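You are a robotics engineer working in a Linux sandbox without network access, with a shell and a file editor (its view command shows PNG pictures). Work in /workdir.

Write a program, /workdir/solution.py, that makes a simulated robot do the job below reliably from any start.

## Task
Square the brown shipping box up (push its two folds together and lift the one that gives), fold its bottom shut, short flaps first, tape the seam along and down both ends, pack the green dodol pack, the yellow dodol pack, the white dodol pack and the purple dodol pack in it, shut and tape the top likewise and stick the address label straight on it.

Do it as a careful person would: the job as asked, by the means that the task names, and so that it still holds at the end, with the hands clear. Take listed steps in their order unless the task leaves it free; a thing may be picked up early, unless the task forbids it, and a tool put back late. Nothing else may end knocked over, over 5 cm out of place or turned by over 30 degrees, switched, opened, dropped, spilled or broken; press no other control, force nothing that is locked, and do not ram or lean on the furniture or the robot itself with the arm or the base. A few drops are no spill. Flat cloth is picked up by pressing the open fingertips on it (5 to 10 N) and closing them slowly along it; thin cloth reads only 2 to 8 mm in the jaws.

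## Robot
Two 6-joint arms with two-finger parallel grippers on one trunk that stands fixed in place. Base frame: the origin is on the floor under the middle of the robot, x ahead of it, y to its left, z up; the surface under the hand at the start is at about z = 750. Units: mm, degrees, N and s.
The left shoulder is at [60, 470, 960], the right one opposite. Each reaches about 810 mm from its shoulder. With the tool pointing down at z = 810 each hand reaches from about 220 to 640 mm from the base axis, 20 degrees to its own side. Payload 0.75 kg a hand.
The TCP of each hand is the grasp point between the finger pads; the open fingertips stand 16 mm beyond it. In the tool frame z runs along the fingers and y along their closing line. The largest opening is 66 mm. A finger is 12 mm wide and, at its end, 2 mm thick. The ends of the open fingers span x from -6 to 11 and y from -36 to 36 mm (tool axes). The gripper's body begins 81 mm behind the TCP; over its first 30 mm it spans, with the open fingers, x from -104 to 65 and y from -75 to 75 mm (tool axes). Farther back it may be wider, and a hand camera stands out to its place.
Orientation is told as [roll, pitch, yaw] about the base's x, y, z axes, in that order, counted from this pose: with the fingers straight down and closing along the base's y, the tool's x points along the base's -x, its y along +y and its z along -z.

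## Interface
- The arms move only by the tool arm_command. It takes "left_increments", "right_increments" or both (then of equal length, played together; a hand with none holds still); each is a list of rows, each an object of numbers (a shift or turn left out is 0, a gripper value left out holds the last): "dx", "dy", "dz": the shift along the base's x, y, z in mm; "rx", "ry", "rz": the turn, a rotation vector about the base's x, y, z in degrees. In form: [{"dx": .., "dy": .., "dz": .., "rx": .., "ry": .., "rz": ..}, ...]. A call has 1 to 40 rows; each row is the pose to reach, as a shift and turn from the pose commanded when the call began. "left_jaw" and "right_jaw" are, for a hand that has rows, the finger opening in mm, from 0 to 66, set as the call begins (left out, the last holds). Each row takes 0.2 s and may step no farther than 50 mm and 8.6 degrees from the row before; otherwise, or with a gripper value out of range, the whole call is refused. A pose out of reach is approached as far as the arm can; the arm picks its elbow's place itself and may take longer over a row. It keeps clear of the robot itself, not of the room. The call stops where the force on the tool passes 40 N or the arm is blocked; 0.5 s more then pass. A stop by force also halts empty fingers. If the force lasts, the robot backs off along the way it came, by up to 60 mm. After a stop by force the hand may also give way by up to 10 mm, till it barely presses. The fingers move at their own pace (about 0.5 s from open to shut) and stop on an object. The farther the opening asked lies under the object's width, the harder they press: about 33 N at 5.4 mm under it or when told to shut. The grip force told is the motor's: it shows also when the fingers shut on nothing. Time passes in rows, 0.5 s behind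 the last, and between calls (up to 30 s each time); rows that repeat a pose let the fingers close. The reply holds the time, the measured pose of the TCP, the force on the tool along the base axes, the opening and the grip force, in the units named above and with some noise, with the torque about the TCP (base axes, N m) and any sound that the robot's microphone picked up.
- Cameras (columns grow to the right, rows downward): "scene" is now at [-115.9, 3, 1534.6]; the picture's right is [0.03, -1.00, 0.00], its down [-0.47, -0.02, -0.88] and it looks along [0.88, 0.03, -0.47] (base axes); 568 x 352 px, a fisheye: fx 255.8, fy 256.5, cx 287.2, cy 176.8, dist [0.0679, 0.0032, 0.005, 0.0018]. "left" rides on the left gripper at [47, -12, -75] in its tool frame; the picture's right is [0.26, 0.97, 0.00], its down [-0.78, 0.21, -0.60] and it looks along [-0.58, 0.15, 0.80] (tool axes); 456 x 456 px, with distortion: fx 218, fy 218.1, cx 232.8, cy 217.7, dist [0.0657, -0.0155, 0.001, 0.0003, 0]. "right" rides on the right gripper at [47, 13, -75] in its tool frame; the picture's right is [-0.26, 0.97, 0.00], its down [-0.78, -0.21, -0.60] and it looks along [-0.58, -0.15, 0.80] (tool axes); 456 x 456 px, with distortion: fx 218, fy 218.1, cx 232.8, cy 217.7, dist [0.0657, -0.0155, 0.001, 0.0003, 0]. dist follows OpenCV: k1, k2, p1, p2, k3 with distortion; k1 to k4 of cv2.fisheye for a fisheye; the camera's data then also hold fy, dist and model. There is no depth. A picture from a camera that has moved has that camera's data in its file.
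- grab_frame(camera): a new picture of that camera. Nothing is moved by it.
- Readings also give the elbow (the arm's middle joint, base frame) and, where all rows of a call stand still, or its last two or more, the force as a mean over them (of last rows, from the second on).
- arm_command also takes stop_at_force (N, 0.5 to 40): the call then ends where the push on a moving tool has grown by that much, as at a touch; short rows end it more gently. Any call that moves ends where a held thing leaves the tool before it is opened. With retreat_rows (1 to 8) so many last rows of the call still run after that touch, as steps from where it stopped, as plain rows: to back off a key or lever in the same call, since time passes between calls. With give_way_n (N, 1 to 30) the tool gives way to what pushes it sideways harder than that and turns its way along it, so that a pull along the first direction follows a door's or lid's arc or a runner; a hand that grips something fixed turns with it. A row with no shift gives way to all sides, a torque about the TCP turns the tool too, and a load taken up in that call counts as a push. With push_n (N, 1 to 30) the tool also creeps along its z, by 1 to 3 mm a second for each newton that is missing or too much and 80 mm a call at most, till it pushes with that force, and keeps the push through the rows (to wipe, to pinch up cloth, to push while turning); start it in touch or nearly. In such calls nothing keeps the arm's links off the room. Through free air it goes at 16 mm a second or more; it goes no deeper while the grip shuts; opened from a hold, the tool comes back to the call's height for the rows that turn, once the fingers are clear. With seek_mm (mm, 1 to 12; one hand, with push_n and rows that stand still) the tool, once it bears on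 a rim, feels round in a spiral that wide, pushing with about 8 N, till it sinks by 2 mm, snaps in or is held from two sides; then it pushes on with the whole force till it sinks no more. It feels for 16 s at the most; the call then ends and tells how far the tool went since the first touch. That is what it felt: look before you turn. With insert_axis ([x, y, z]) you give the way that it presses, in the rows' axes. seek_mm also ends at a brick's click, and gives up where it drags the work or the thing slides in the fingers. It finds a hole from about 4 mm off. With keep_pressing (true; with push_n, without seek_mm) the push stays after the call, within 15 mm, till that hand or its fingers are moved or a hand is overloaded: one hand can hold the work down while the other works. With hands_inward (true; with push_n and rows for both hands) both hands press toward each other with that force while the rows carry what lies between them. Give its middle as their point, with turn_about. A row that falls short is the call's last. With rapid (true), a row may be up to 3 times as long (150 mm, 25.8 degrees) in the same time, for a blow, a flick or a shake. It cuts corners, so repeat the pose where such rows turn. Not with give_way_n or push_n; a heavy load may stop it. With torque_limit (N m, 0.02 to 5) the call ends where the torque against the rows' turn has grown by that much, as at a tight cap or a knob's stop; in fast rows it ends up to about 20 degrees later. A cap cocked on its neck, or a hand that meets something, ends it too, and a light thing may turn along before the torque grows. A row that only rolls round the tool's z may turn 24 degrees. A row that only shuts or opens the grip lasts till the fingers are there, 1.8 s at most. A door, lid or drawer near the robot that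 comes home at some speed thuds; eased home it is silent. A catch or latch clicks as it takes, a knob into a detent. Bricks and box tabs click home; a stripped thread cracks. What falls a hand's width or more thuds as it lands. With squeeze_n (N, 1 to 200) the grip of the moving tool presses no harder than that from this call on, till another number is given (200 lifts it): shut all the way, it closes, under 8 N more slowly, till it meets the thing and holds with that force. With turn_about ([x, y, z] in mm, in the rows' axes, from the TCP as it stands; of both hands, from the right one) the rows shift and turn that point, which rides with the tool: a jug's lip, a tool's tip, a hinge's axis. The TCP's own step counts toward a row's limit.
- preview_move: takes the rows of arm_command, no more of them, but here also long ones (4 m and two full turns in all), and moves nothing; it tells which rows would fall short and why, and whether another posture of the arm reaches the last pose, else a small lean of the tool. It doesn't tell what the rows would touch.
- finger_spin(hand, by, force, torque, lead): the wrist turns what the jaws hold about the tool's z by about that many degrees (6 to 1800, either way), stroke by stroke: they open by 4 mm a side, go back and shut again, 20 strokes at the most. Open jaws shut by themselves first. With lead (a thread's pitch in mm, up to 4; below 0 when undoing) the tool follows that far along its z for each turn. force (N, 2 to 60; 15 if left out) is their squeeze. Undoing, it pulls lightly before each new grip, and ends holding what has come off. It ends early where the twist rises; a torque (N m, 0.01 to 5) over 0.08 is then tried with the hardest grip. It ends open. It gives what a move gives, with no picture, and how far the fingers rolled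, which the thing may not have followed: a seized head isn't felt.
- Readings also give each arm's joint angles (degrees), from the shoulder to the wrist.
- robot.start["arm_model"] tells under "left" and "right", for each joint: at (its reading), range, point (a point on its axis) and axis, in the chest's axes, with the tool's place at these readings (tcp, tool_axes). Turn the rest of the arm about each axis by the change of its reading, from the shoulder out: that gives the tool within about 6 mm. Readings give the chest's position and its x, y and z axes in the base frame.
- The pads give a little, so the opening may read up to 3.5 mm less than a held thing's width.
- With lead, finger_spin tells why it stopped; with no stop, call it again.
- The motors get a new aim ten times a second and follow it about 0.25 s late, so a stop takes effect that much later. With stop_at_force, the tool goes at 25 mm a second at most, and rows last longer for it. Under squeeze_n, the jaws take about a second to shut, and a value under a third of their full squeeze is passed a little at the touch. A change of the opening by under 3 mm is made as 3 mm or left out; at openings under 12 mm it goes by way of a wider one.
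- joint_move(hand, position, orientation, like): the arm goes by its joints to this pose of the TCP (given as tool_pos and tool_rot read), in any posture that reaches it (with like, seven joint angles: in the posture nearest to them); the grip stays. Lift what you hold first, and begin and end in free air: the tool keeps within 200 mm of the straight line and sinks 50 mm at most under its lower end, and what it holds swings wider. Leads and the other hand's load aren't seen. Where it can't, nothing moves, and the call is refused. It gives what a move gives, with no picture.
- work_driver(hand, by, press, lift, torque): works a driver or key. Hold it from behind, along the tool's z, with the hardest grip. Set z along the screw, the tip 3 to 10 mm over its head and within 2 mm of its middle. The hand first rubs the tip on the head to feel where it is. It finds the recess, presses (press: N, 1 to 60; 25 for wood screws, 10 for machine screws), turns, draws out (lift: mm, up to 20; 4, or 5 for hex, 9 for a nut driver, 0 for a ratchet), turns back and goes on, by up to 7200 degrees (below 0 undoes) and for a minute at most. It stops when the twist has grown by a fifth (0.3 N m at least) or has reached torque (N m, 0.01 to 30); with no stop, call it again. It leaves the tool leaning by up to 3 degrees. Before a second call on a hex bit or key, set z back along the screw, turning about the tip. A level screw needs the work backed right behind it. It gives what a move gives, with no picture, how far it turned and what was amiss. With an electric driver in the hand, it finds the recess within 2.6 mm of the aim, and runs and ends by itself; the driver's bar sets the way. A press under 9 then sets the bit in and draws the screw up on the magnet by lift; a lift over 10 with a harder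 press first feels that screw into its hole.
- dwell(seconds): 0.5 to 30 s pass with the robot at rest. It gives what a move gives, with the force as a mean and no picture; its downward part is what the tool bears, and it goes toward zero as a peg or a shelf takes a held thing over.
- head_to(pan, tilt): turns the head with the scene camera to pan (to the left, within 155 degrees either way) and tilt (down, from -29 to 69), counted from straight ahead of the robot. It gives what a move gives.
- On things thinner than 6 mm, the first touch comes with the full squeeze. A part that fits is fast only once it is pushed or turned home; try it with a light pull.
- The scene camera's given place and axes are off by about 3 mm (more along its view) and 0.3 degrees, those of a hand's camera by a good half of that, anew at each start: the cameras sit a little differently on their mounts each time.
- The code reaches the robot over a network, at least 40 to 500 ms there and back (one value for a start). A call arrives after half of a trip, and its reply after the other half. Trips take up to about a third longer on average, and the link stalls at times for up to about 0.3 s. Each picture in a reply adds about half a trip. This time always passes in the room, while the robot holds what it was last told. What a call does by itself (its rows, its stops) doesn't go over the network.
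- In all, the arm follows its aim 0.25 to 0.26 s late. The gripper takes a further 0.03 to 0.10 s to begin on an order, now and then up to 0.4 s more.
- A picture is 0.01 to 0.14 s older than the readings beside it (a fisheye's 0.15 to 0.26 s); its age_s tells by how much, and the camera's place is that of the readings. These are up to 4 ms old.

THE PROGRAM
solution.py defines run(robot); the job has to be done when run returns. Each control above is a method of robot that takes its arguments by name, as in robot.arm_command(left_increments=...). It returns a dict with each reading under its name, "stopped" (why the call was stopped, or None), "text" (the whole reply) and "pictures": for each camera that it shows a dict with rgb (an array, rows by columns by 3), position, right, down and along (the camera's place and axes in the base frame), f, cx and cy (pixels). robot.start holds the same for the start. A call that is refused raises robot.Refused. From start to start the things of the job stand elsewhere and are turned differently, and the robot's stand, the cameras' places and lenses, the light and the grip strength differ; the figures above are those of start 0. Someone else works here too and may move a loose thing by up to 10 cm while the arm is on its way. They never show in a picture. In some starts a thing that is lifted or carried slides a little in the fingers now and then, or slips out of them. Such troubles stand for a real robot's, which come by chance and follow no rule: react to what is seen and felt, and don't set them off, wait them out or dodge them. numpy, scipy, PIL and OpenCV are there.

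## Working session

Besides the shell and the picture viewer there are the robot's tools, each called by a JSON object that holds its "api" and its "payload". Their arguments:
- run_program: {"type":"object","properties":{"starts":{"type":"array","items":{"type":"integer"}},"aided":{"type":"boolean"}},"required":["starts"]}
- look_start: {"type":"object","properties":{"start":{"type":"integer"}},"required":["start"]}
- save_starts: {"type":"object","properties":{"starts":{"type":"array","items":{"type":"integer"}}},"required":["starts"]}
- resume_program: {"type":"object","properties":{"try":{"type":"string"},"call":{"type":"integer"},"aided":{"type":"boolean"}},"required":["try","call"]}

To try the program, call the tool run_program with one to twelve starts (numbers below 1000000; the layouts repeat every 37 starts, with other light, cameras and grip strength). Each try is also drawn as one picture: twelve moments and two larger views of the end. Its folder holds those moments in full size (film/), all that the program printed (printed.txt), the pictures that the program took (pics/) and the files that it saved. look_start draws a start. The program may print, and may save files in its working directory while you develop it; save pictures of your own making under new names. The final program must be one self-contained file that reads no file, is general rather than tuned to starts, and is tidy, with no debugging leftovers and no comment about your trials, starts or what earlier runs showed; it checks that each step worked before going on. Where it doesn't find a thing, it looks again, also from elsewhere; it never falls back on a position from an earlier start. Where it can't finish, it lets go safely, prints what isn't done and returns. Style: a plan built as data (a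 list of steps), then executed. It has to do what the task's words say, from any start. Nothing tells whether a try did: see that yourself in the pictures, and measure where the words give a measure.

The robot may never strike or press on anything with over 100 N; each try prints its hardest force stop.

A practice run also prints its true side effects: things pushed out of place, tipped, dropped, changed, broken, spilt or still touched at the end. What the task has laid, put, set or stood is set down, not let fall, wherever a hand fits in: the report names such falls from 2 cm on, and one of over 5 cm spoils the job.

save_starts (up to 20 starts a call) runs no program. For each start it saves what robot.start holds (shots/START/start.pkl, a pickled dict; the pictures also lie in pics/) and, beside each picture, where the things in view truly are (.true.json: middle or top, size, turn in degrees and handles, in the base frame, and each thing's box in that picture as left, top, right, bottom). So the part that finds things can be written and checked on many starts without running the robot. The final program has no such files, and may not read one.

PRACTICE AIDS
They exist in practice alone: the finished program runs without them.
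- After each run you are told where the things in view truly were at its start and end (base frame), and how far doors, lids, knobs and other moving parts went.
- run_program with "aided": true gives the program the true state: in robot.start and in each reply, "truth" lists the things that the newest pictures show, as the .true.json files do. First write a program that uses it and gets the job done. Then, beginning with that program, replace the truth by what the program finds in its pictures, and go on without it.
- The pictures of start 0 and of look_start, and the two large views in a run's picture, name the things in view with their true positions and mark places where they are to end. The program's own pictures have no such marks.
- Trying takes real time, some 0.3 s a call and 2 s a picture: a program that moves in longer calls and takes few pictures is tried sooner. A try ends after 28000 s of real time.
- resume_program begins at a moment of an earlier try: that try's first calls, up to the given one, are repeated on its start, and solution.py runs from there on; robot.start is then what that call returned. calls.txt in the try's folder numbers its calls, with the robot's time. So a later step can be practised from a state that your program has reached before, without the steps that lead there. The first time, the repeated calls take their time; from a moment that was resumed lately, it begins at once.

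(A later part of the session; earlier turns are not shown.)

```bash
cd /workdir && grep -n "def holding_seam" -A22 prog/60_paths.py && cat exp/n1.py && ls -la solution.py
```

```text
186:def holding_seam(box):
187-    """The left hand holds both long flaps down, makes way for the gun, and then steadies the box behind it.
188-
189-    It keeps beside the tape, on which its fingertips would slide.
190-    """
191-    def behind(height, force=0.0):
192-        return pressing(box, "left", (45, 46, height), 50, 25, force=force)
193-
194-    return dict(over=[straddling(box, height=50), straddling(box, height=10)],
195-                hold=[straddling(box, force=26 if box.stance == "upright" else 17)],
196-                leave=[straddling(box), straddling(box, height=15), pressing(box, "left", (10, 90, 40), 50, 30)],
197-                steady=[behind(25), behind(0), behind(0, 20)], free=[behind(0), behind(30), behind(70)])
198-
199-
200-def shutting_long(box, hand):
201-    """A long flap is pushed shut. While the right hand holds its flap, the left one swings a finger over the seam."""
202-    wall = LEFT if hand == "left" else RIGHT
203-    start, packed = min(box.flaps[wall], 0), box.stance == "upright"
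204-    first_spot = {"left": 0, "right": -25}[hand] if packed else -45
205-
206-    def path(first_tilt, last_tilt, holding_tilt, camera_out, turn):
207-        def at(angle, off=0.0):
208-            return folding(box, wall, angle, np.interp(angle, (35, 80), (66 if packed else 50, 55)),

VARIANT = dict(y=8, share=0.7, down=20, ry=0, push=7)
_hs, _tp = holding_seam, taping
def holding_seam(box):
    p = _hs(box)
    def behind(height, force=0.0): return pressing(box, "left", (VARIANT.get("x", 45), VARIANT["y"], height), 50, 25, force=force)
    return dict(p, steady=[behind(25), behind(0), behind(0, VARIANT["down"])], free=[behind(0), behind(30), behind(70)])
def taping(box, gun):
    p = _tp(box, gun); d = box.lid[:3, 1] * VARIANT["ry"]
    for leg in ("sink", "down", "cut"): p[leg] = [(shifted(T, d), f * VARIANT["push"] / 7) for T, f in p[leg]]
    return p
def bracing(hold, path):
    T, push = hold
    return {leg: [(T, push - (VARIANT["share"] if leg in ("down", "cut") else 0.7) * pushing(place)[1] * (1, 1, 0)) for place in places] for leg, places in path.items()}
_lis = Body.listening
def true_lid(w):
    t = true_box(); return level(*t[0][:2, 3], t[0][2, 3] + 51.5, wrap(yaw_of(t[0]) + 26, 180) - 26)
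def tell(w, heard=()):
    w.look("scene"); L = true_lid(w); D = inv(w.L0) @ L
    print("(%.0f,%.0f,%.0f|%.0f,%.0f,%.0f|j%.1f)" % (*apply(inv(L) @ true_gun(w), (141, -48, 0)), *D[:2, 3], yaw_of(D), w["right"].opening) + "".join(h[0].upper() for h in heard), end=" ")
def listening(self, paths, leg, first=0):
    if leg == "sink": self.L0 = self.box.lid; print("\n", *VARIANT.values(), end=" "); tell(self)
    for k, heard in enumerate(_lis(self, paths, leg, first)):
        if leg == "down" and (k in (0, 5) or heard): tell(self, heard)
        yield heard
Body.listening = listening
def before(world):
    for i, v in enumerate(VARIANTS):
        VARIANT.update(v); world.taped = None; world.sounds.clear()
        try:
            realign(world); shut_long_flaps(world); tape(world); print(said(world)[14:], world.taped is not None, end=""); return_gun(world); world.taped = None
            world.rest(*SIDE); world.find_box(world.look("scene"), like=world.box.sprung((LEFT, RIGHT), (90, 55)))
        except Failed as e:
            print("F", e); world.attempt = 1; take_stock(world)
VARIANTS=[dict(y=8,share=.7,down=20),dict(y=8,share=.7,down=27),dict(y=8,share=1.0,down=27),dict(y=8,share=.7,down=32)]
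-rw-r--r-- 1 agent agent 139387 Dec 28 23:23 solution.py
```

```bash
cd /workdir && cat prog/60_paths.py
```

```text
# ---------------------------------------------------------------- the hands' paths
# Where there is a choice, a list of paths is given.

def sliding(place, goal, spots, force, rise=0.0, leans=((0, 0), (20, -90), (20, 90), (30, -40), (30, 40))):
    """Two fingertips press on a thing at one of these spots and draw it over the bench.

    Till it is pressed, the thing may stand higher by `rise`.
    """
    paths = []
    for spot, (tilt, bearing), side in itertools.product(spots, leans, (1, -1)):
        start = touching(tool_axes(lean(bearing, tilt), side * lean(bearing + 90, 90)), apply(place, spot), TIP)
        way = [blend(place, goal, t) @ inv(place) @ start for t in (0.1, 0.4, 0.7, 1)]
        push = 2 * unit(way[-1][:3, 3] - start[:3, 3] + 1e-6) - force * UP
        paths.append(dict(come=[raised(start, 45 + rise), raised(start, 6)], press=[(start, push * UP)],
                          draw=[(T, push) for T in way], leave=[way[-1], raised(way[-1], 45 + rise)]))
    return paths


def steering(place, goal, hand, rise):
    """To turn the flat box, each hand presses on its own end of it."""
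    s = SIDE[hand]
    return sliding(place, goal, [(-s * x, y, 11) for x, y in ((140, 0), (140, -70), (100, -30))], 9, rise,
                   [(tilt, -s * bearing) for tilt, bearing in ((0, 90), (20, 90), (33, 60))])


def folds(angle, tip):
    """The left and the right fold of the lying box that is opened by `angle` and has its left fold tipped up."""
    half = (LENGTH * cos(tip) + WIDTH * cos(angle - tip)) / 2
    return vec(-half, 0, BOARD + LENGTH * sin(tip)), vec(half, 0, BOARD + WIDTH * sin(angle - tip))


def loosening(box, hand, opening, higher=0.0):
    """A fingertip pushes on each fold of the flat box, and the right fold, which gives, is lifted.

    Only a push at the height of the creases has leverage; `opening` sets that height for the finger off the bench.
    """
    s = SIDE[hand]

    def path(turn, side):
        def at(angle, force=0.0, off=0.0, down=0.0, lift=0.0):
            left, right = folds(angle, 0)
            inward = s * unit(right - left)
            fold = (left if s > 0 else right) - X * (left[0] + (LENGTH + WIDTH) / 2)
            if angle < 3 or s > 0:
                fold[2] = (opening + 4) * sin(32) + (s < 0)
            R = tool_axes(lean(90 - 90 * s + turn, 32), -side * lean(90 - 90 * s + turn, 90))
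            T = touching(R, fold - s * off * X + (lift + higher) * UP, TIP - side * (opening / 2 + 2) * Y)
            return box.place @ T, box.place[:3, :3] @ (force * inward - (down + 2 * (force > 0)) * (s > 0) * UP)

        lift = [at(angle, np.interp(angle, (10, 35), (9, 4))) for angle in (6, 12, 20, 30, 40, 48)]
        return dict(come=[at(2, off=14, lift=50), at(2, off=14, lift=12)],
                    push=[at(2, off=12, lift=3), at(2, off=3, lift=3), at(2, off=1.5, down=1), at(2, 9, down=1)],
                    lift=lift, lower=lift[::-1],
                    off=[at(2, 4), at(2), at(2, off=20, lift=3), at(2, off=20, lift=50)],
                    leave=[at(40, 2), at(30), at(24, off=12), at(24, off=25, lift=50)])

    return [path(turn, side) for turn in (0, -15, 15) for side in (1, -1)]


def squaring(box, shift, hand):
    """The hands push the two folds together and lift them, well past square, as the creases spring back.

    Meanwhile the box goes to the left by `shift`.
    """
    def path(turn, flatter, camera_in):
        def at(angle, tip, squeeze, share=1.0, lift=0.0):
            left, right = folds(angle, tip)
            slack = (unit(right - left) if squeeze >= 0 else X) * (min(angle / 23, 3) - squeeze)
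            if hand == "left":
                tilt = np.interp(angle, (0, 70, 112, 140), (30, 45, 45, 38 + flatter))
                T = touching(tool_axes(lean(turn, tilt), -lean(turn, 90)), left + UP - slack, (3, -3, 12))
            else:
                tilt = np.interp(angle, (0, 70, 112, 140), (12, -3, -3, 20)) + flatter + 6 * (not camera_in)
                T = touching(tool_axes(lean(180, tilt), Y if camera_in else -Y), right + 2.5 * UP + slack,
                             (14.5 if camera_in else -9, 0, 5))
            return box.place @ shifted(T, (-share * shift, 0, lift))

        start = box.square
        overbend = [at(angle, angle - 86, 8) for angle in np.linspace(112, 138, 5)]
        return dict(come=[at(start, 0, -12, 0, 60), at(start, 0, -12, 0, 15)],
                    grip=[at(start, 0, -12, 0), at(start, 0, 8, 0)],
                    lift=[at(start + t * (112 - start), 26 * t, 8, t) for t in np.linspace(0, 1, 13)[1:]],
                    overbend=overbend, ease=overbend[-2::-1] + [at(104, 13, 4), at(98, 3, 0)],
                    leave=[at(98, 2, -20, lift=20 * (hand == "right")), at(98, 2, -25, lift=60)])

    if hand == "left":
        return [path(turn, flatter, True) for turn in (0, -15, 15) for flatter in (0, 12)]
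    return [path(0, flatter, camera_in) for camera_in in (True, False) for flatter in (0, 12)]


def standing_up(box, goal):
    """The upper bottom flap of the lying box is pinched, and the box swung up to stand on its top flaps."""
    half = HALF_HEIGHT[0] + FLAP
    hinge = pose(None, (WIDTH / 2 * cos(box.square), -HALF_HEIGHT[0], WIDTH / 2 * sin(box.square) + BOARD / 2))

    def carried(pitch, share, lift):
        height = half * sin(pitch) + (WIDTH / 2 + BOARD) * cos(pitch) + lift
        return raised(blend(box.place, goal, share), height) @ pose(rot(X, -pitch)) @ hinge

    paths = []
    for bend, slant, side in itertools.product((0, 10), (24, 10, 35), (1, -1)):
        hold = pose(tool_axes(lean(90 + slant, 90), side * UP), (0, 22 - FLAP, 0))
        grasp = raised(box.place, box.frame[2, 3]) @ hinge @ pose(rot(X, -bend)) @ hold
        end = carried(90, 1, 0) @ hold
        paths.append(dict(come=[pitched(grasp, apply(grasp, TIP) - 55 * box.place[:3, 1], 10)], grasp=[grasp],
                          lift=[raised(grasp, 30)],
                          carry=[carried(90 * t, t, 30) @ hold for t in np.linspace(0, 1, 8)[1:]], put=[end],
                          leave=[raised(end, 55)]))
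    return paths


def dragging(box, goal):
    """A lying box that stands too wide open to be pressed on is pinched by the same flap, and drawn over the bench."""
    move = goal @ inv(box.place)
    return [dict(come=path["come"], grasp=[T], lift=[raised(T, 4)], carry=[raised(move @ T, 4)], put=[move @ T],
                 leave=[move @ path["come"][0]]) for path in standing_up(box, goal) for T in path["grasp"]]


def on_flap(wall, angle, radius, sideways=0.0):
    """In the lid's frame: a point on the outside of an upper flap, and the direction that pushes the flap shut."""
    out = OUTWARD[wall]
    hinge = out * (WIDTH, LENGTH)[wall % 2] / 2 + UP * (HALF_HEIGHT[wall] - HALF_HEIGHT[0] - BOARD)
    face = out * cos(angle) + UP * sin(angle)
    return hinge + radius * (UP * cos(angle) - out * sin(angle)) + BOARD * face + sideways * (X, Y)[wall % 2], -face


def turning(box, goal):
    """A long flap of the standing box is pinched, and the box lifted a little and set down anew."""
    paths = []
    for wall, slant, side, half_turn in itertools.product((RIGHT, LEFT), (0, 20, -20), (1, -1), (0, 180)):
        point, inward = on_flap(wall, box.flaps[wall], FLAP - 16)
        down = cross(X, inward) * np.sign(cross(inward, X)[2])
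        grasp = box.lid @ pose(tool_axes(down * cos(slant) + X * sin(slant), side * inward), point + inward * BOARD / 2)
        hold, end = inv(box.place) @ grasp, goal @ pose(rot(UP, half_turn))
        if abs(wrap(yaw_of(end) - yaw_of(box.place))) < 120:
            paths.append(dict(come=[raised(grasp, 60)], grasp=[grasp], lift=[raised(grasp, 20)],
                              carry=[raised(blend(box.place, end, t) @ hold, 20) for t in (0.25, 0.5, 0.75, 1)],
                              put=[end @ hold], leave=[raised(end @ hold, 55)]))
    return paths


def folding(box, wall, angle, radius, tilt, force=0.0, off=0.0, sideways=0.0, camera_out=True, turn=0.0):
    """Fingertips side by side push on a flap, leaning toward the box's middle by `tilt`."""
    point, inward = on_flap(wall, angle, radius, sideways)
    out = OUTWARD[wall]
    R = rot(UP, turn) @ tool_axes(-out * sin(tilt) - UP * cos(tilt), cross(out, UP) * (1 if camera_out else -1))
    off += np.abs(inward @ R) @ (7.5, WIDE_OPEN / 2, 0)
    return box.lid @ touching(R, point - inward * off, TIP), box.lid[:3, :3] @ inward * force


OVERBENDING_OPENING = 50.0


def overbending(box, hand):
    """A short flap of the empty box is bent far in, so that it stays level afterwards.

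    The hand fits between the long flaps best when it leans aside, and pushes with its lower fingertip.
    """
    wall = NEAR if hand == "left" else FAR

    def at(angle, force=0.0, off=0.0):
        tilt = np.interp(angle, (0, 70, 90, 130, 152), (50, 30, 25, 15, 10 if hand == "left" else 4))
        R = rot(X, 27) @ tool_axes(lean(0, SIDE[hand] * tilt), Y)
        point, inward = on_flap(wall, angle, 55, 15)
        T = touching(R, point - inward * (off + 7.5 * abs(R[:, 0] @ inward)), TIP - Y * OVERBENDING_OPENING / 2)
        return box.lid @ T, box.lid[:3, :3] @ inward * force

    start = min(box.flaps[wall], 0) - 5
    return [dict(come=[raised(at(start, off=25)[0], 50), at(start, off=25)],
                 fold=[at(a, a / 32) for a in np.linspace(start, 155, 12)],
                 leave=[at(130, off=3), at(110, off=6), at(85, off=10), raised(at(85, off=10)[0], 110)])]


def pressing(box, hand, point, tilt, turn=0.0, roll=0.0, finger=0, force=0.0, camera_out=True):
    """Open fingertips press on the lid; `finger` is 1 to place the far one at the point, 0 for their middle."""
    s, side = SIDE[hand], 1 if camera_out else -1
    R = rot(UP, turn) @ rot(Y, roll) @ tool_axes(lean(-90 * s, tilt), side * s * X)
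    return box.lid @ touching(R, point, TIP + side * vec(7.5, 34 * s * finger, 0)), -force * UP


def straddling(box, tilt=35, turn=62, roll=0, force=0.0, height=0.0):
    """The left hand with its far fingertip on the left flap; turned by 62 degrees it has one on each flap."""
    return pressing(box, "left", (-11, 31, height), tilt, turn, roll, 1, force)


def holding_seam(box):
    """The left hand holds both long flaps down, makes way for the gun, and then steadies the box behind it.

    It keeps beside the tape, on which its fingertips would slide.
    """
    def behind(height, force=0.0):
        return pressing(box, "left", (45, 46, height), 50, 25, force=force)

    return dict(over=[straddling(box, height=50), straddling(box, height=10)],
                hold=[straddling(box, force=26 if box.stance == "upright" else 17)],
                leave=[straddling(box), straddling(box, height=15), pressing(box, "left", (10, 90, 40), 50, 30)],
                steady=[behind(25), behind(0), behind(0, 20)], free=[behind(0), behind(30), behind(70)])


def shutting_long(box, hand):
    """A long flap is pushed shut. While the right hand holds its flap, the left one swings a finger over the seam."""
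    wall = LEFT if hand == "left" else RIGHT
    start, packed = min(box.flaps[wall], 0), box.stance == "upright"
    first_spot = {"left": 0, "right": -25}[hand] if packed else -45

    def path(first_tilt, last_tilt, holding_tilt, camera_out, turn):
        def at(angle, off=0.0):
            return folding(box, wall, angle, np.interp(angle, (35, 80), (66 if packed else 50, 55)),
                           np.interp(angle, (0, 90), (first_tilt, last_tilt)), max(angle, 0) * (off == 0) / 8.5,
                           off, np.interp(angle, (50, 90), (first_spot, -45)), camera_out, turn)

        legs = dict(come=[raised(at(start, 25)[0], 60), at(start, 25)], fold=[at(a) for a in np.linspace(start, 90, 9)])
        if hand == "left":
            return dict(legs, press=[(at(90)[0], -24 * UP)],
                        swing=[straddling(box, *turned, 7) for turned in ((45, 0, 8), (40, 30, 10), (35, 60, 10))],
                        hold=holding_seam(box)["hold"])
        hold = pressing(box, hand, (-45, -38 if holding_tilt > 50 else -48, 0), holding_tilt, turn, force=12,
                        camera_out=camera_out)
        return dict(legs, hold=[hold], leave=[hold[0], backed(raised(hold[0], 6), 10), backed(raised(hold[0], 30), 70)])

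    leans = [(60, 45, 55, True), (45, 45, 48, True)] + [(42, 38, 40, False)] * (hand == "right")
    return [path(*option, turn) for turn in ((0, 8, 15) if hand == "right" else (0,)) for option in leans]


def shutting_short(box, hand):
    """The short flaps of the packed box: the right hand folds the far one, then holds both under its fingertips."""
    def near_path(last_tilt):
        def near(angle, force=0.0, off=0.0):
            return folding(box, NEAR, angle, 55, np.interp(angle, (50, 100), (48, last_tilt)), force, off, 25, False)

        start = min(box.flaps[NEAR], 0)
        return dict(come=[raised(near(start, off=25)[0], 60), near(start, off=25)],
                    fold=[near(a, a / 15) for a in np.linspace(start, 100, 8)],
                    leave=[near(90, off=10), near(60, off=30), raised(near(0, off=25)[0], 60)])

    def far_path(turn):
        def far(angle, radius=58, force=0.0, off=0.0):
            point, inward = on_flap(FAR, angle, radius, -50 + 33 * sin(turn))
            return (box.lid @ touching(tool_axes(-UP, lean(turn, 90)), point - inward * off, TIP + 33 * Y),
                    box.lid[:3, :3] @ inward * force)

        start = min(box.flaps[FAR], 0)
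        return dict(come=[raised(far(start, off=17)[0], 60), far(start, off=17)],
                    fold=[far(a, force=a / 13) for a in np.linspace(start, 90, 8)], span=[far(90, 77, 10, -2.5)],
                    press=[far(90, 77, 20, -11)], leave=[far(90, 77, off=7), far(90, 77, off=105)])

    return [near_path(tilt) for tilt in (48, 42)] if hand == "left" else [far_path(turn) for turn in (0, 8, 15)]


def flaring(box, hand):
    """The long flaps are bent outward from within, to make room for the hand."""
    s = SIDE[hand]

    def path(turn):
        def at(across, height):
            R = rot(UP, turn) @ tool_axes(lean(-90 * s, 20), -s * X)
            return box.lid @ touching(R, (-45, s * (across - 20 * abs(sin(turn))), height), (0, 0, 16))

        return dict(come=[at(55, 115)], enter=[at(50, 95), at(50, 53)], bend=[at(80, 43), at(103, 29)],
                    leave=[at(70, 67), at(80, 120)])

    return [path(turn) for turn in (0, 10, -10, 20, -20)]


def at_corner(frame, hand, end, pitch, off=0.0, force=0.0, side=1):
    """Open fingers round the box's corner on the hand's own side, at the far (1) or the near (-1) end."""
    corner, bearing = vec(end * (LENGTH / 2 + BOARD), SIDE[hand] * (WIDTH / 2 + BOARD), 0), atan(-SIDE[hand], -end)
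    inward = lean(bearing, 90)
    R = tool_axes(lean(bearing, 90 - pitch), side * cross(inward, UP))
    depth = WIDE_OPEN / 2 - off - 7.5 * abs(sin(pitch))
    return frame @ touching(R, corner + inward * depth, TIP), frame[:3, :3] @ unit(corner) * -force


def realigning(box, goal, hand):
    """Two opposite corners of the standing box are clasped, and it is slid to a place."""
    def path(pitch, side):
        def at(place, off=0.0, force=0.0, lift=0.0):
            return at_corner(raised(place @ box.frame, 8 + lift), hand, -SIDE[hand], pitch, off, force, side)

        return dict(come=[at(box.place, 45, lift=60), at(box.place, 45), at(box.place, 12)],
                    clasp=[at(box.place), at(box.place, force=8)],
                    slide=[at(blend(box.place, goal, t), force=8) for t in (0.25, 0.5, 0.75, 1)],
                    leave=[at(goal), at(goal, 45), at(goal, 45, lift=60)])

    return [path(pitch, side) for side in (1, -1) for pitch in (42, 60, 33, 70)]


def flipping(box, landing, hand):
    """Two opposite corners are clasped, and the box is rolled over about that diagonal."""
    def at(frame, pitch, off=0.0, force=0.0):
        return at_corner(frame, hand, -SIDE[hand], pitch, off, force)

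    def aloft(roll, height, yaw=-50):
        return level(392, -50, height, yaw) @ pose(rot(vec(LENGTH / 2 + BOARD, -WIDTH / 2 - BOARD, 0), roll))

    start = raised(box.middle, -17)
    end = raised(Box("upright", landing).middle, 18) @ pose(rot(X, 180))
    return [dict(come=[at(raised(start, 70), pitch, 55), at(start, pitch, 55), at(start, pitch, 12)],
                 clasp=[at(start, pitch), at(start, pitch, force=9)], lift=[at(raised(start, 48), pitch, force=9)],
                 rise=[at(aloft(0, 960, -47), pitch, force=9), at(aloft(0, 1010), 0, force=9)],
                 roll=[at(aloft(roll, 1010), 0, force=9) for roll in range(15, 181, 15)],
                 lower=[at(raised(blend(aloft(180, end[2, 3]), end, 0.5), 100), -40, force=9),
                        at(raised(end, 20), -45, force=9)],
                 put=[at(raised(end, 4), -45, force=8), at(raised(end, -1), -45, force=3)],
                 leave=[at(end, -45), at(end, -45, 50), at(raised(end, 120), -45, 60)]) for pitch in (45, 55, 30)]


# The gun's handle is gripped with the hand leaning toward the roll, so that the handle's end bears on the hand.
GUN_GRASP = pose(tool_axes(lean(0, 40), -Y), (-45, -18, 25))
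GUN_SETTLED = small_move(vec(1, -7.5, 0.5, -1, 0, 6)) @ inv(GUN_GRASP)
# A push on the roller pries the fingers apart: their opening with no load, and the roller's way for each mm more.
GUN_HANDLE, ROLLER_PER_PRYING = 20.7, 6.3


def taking_gun(place):
    grasps = [place @ slid(GUN_GRASP, (0, 0, askew)) for askew in (0, 5, -5, 10, -10)]
    return [dict(come=[raised(T, 75)], grasp=[T], lift=[raised(T, 25), raised(T, 75)]) for T in grasps]


def putting_gun(place, in_hand):
    return [dict(come=[raised(T, 75)], lower=[raised(T, 25)], put=[raised(T, -3)], leave=[raised(T, 75)])
            for grasp in (inv(in_hand), GUN_GRASP) for turn in (0, 5, -5, 10, -10)
            for T in [slid(place, (0, 0, turn)) @ grasp]]


def toppling(gun):
    """Shut fingers push the top of the roll over, so that a gun that stands on its edge lies flat again."""
    out, top = gun.axes[ROLL][:, 2], gun.middles[ROLL] + 32 * UP

    def path(R):
        def at(across, lift=0.0):
            return touching(R, top + across * out + lift * UP, TIP)

        return dict(come=[at(52, 60), at(52)], push=[at(-35)], leave=[at(-35, 70)])

    return [path(tool_axes(tilted, side * out)) for side in (1, -1)
            for tilted in (-UP, -UP + 0.4 * cross(out, UP), -UP - 0.4 * cross(out, UP))]


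def swivelling(place, goal):
    """The gun is gripped by its handle, and turned and slid on the bench part of the way to a place."""
    share = 60 / max(60, gap(place, goal)[1])

    def path(tilt, side):
        way = [blend(place, goal, t) @ pose(tool_axes(lean(0, tilt), side * Y), GUN_GRASP[:3, 3])
               for t in np.linspace(0, share, 5)]
        return dict(come=[raised(way[0], 75)], grasp=way[:1], slide=way[1:], leave=[raised(way[-1], 75)])

    return [path(tilt, side) for tilt in (0, -20, 20, -40) for side in (1, -1)]


def taping(box, gun):
    """The roller goes up the far wall, along the seam and down the near wall; `gun` is its pose in the hand.

    It rounds each edge without pushing, or the soft arm would hook it there.
    """
    def at(x, z, tilt, push=(0, 0), y=0):
        R = rot(Y, -tilt) @ np.column_stack([-UP, X, -Y])
        # A push toward the robot also deflects the arm to the left.
        y += 1.7 * min(push[0], 0)
        return box.lid @ touching(R, (x, y, z), ROLLER) @ inv(gun), box.lid[:3, :3] @ vec(push[0], 0, push[1])

    radius = 10.0
    wall = LENGTH / 2 + BOARD + radius
    return dict(come=[at(150, 40, 0, y=-130), at(150, -20, 0), at(145, -30, 0), at(wall + 6, -30, 0)],
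                touch=[at(wall, -30, 0), at(wall, -30, 0, (-5.5, 0)), at(wall, -33, 0, (-5.5, 0))],
                start=[at(wall, z, 0, (-5.5, 0)) for z in range(-36, -58, -3)],
                up=[at(wall, -14, 0, (-5.5, 0)), at(wall, -10, 0, (-2, 0)), at(wall + 2, -6, 0), at(wall + 2, 8, 0),
                    at(wall - 2, 20, 0), at(103, 20, 0)],
                begin=[at(103, radius, 0)] + [at(103, radius, 0, (0, -8))] * 2 + [at(35, radius, 10, (0, -8))],
                along=[at(-40, radius, 36, (0, -9), 3), at(-80, radius, 46, (0, -9), 3)],
                over=[at(-113, radius, 54, (0, -9)), at(-121, 7, 56, (0, -5)), at(-wall - 8, -2, 62),
                      at(-wall - 6, -8, 70)],
                sink=[at(-wall, z, 70) for z in range(-8, -21, -3)],
                down=[at(-wall, z, 70, (7, 0)) for z in range(-8, -57, -3)],
                cut=[at(-wall, -33, 55, (4, 0))] + [at(-wall - 2, -34, tilt, (5, 0)) for tilt in range(41, 25, -3)],
                off=[at(-wall - 4, -34, 40), at(-150, -34, 40)],
                leave=[at(-160, 20, 20, y=-30), at(-160, 60, 20, y=-160)])


def bracing(hold, path):
    """A hand that presses on the box leans against the sideways pushes of another hand's path."""
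    T, push = hold
    return {leg: [(T, push - 0.7 * pushing(place)[1] * (1, 1, 0)) for place in places] for leg, places in path.items()}


def pack_grasp(tilt, ahead):
    """The tool in the frame of a pack that it grips across its width."""
    return pose(tool_axes(lean(0, tilt), Y), (ahead, 0, 30))


def taking_pack(place, grasp):
    return [dict(come=[backed(T, 70)], near=[backed(T, 34)], grasp=[T], lift=[raised(T, 12), backed(raised(T, 25), 40)])
            for half_turn in (0, 180) for T in [place @ pose(rot(UP, half_turn)) @ grasp]]


def putting_pack(place, grasp):
    return [dict(come=[backed(raised(T, 25), 40)], enter=[raised(T, 12)], put=[raised(T, -2)], leave=[backed(T, 70)])
            for half_turn in (0, 180) for T in [place @ pose(rot(UP, half_turn)) @ grasp]]


def tipping_pack(place, grasp):
    """A pack that is held on its side is set on a long edge, leaning so far that it settles flat."""
    edges = [pose(rot(X, -50 * s), (0, -s * PACK_SIZE[1] / 2, 3)) @ pose(None, (0, -s * PACK_SIZE[2] / 2, 0))
             for s in (1, -1)]
    return [path for turn in (0, 45, -45, 90) for edge in edges
            for path in putting_pack(slid(place, (0, 0, turn)), edge @ grasp)]


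# Where the packs go in the box: along the seam, the layer, and how the hand leans and grips for that place.
SLOTS = dict(zip(PACK_COLOURS, ((58, 0, 25, -15), (-35, 0, 10, 15), (58, 1, 25, -15), (-35, 1, 10, 15))))


def slot_place(box, name):
    return box.middle @ pose(None, (SLOTS[name][0], 0, SLOTS[name][1] * PACK_SIZE[2] - HALF_HEIGHT[1] + 1.5))


def packing(box, name, grasp):
    """A held pack is lowered into its place between the flaps."""
    end = slot_place(box, name) @ grasp
    over = box.lid @ pose(tool_axes(lean(0, 25), Y), (-35, 0, 130))
    way = [blend(over, end, 0.5)] if SLOTS[name][0] > 0 else [raised(end, box.lid[2, 3] + 60 - end[2, 3])]
    return [dict(come=[over], enter=way + [backed(end, 12)], put=[raised(end, -2)],
                 leave=[backed(end, 12)] + way + [over])]


LABEL_SPOT, LABEL_DABS = pose(None, (0, 36, 0)), (30, 12, -6, -22, -38, 40)
LABEL_DROOP = pose(None, (-33, 0, 0)) @ pose(rot(Y, 8)) @ pose(None, (33, 0, 0))


def label_grasp(slant, side):
    """The tool in the frame of the label that it pinches by its near end."""
    return touching(tool_axes(lean(slant, 90), side * UP), (-33, 0, 0), TIP)


def pitched(T, point, pitch):
    """A tool pose pointed down by `pitch` more, with its fingertips at `point`."""
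    return touching(rot(cross(UP, T[:3, 2]), pitch) @ T[:3, :3], point, TIP)


def taking_label(feeder, grasp):
    """The label is pinched where it stands out from the feeder, and peeled off."""
    T = feeder @ LABEL_ON_FEEDER @ grasp
    tip, ahead = apply(T, TIP), T[:3, 2]
    return dict(come=[pitched(T, tip - 52 * ahead + 18 * UP, 20)], grasp=[pitched(T, tip, 20)],
                peel=[pitched(T, tip + 25 * UP, 10), pitched(T, tip - 22 * ahead + 90 * UP, 10)])


def laying_label(box, grasp):
    """The label is laid on the lid, its far end first."""
    T = box.lid @ LABEL_SPOT @ grasp
    tip, ahead = apply(T, TIP), T[:3, 2]

    def at(forward, height, pitch=27):
        return pitched(T, tip + forward * ahead + height * UP, pitch)

    return dict(come=[at(15, 95, 30), at(15, 60, 30)], lay=[at(15, 44, 30), at(7, 28, 28), at(2, 14), at(0, 5)],
                ease=[at(0, 9)], leave=[at(-22, 9)], away=[at(-65, 45)])


def dabbing(label, spots):
    """Two fingertips press the label down at these places along it."""
    def path(R):
        def at(x, height, force=0.0):
            return label @ touching(R, (x, 0, height), TIP), -force * UP

        return dict(come=[at(spots[0], 60)], press=[at(spots[0], 10), at(spots[0], 0), at(spots[0], 0, 8)],
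                    dab=[place for x in spots for place in (at(x, 10), at(x, 0), at(x, 0, 8), at(x, 0, 8), at(x, 10))],
                    leave=[at(spots[-1], 60)])

    return [path(tool_axes(lean(bearing, tilt), side * lean(bearing + 90, 90)))
            for tilt, bearing in ((0, 0), (20, 90), (20, -90), (35, 90), (35, -90)) for side in (1, -1)]
```

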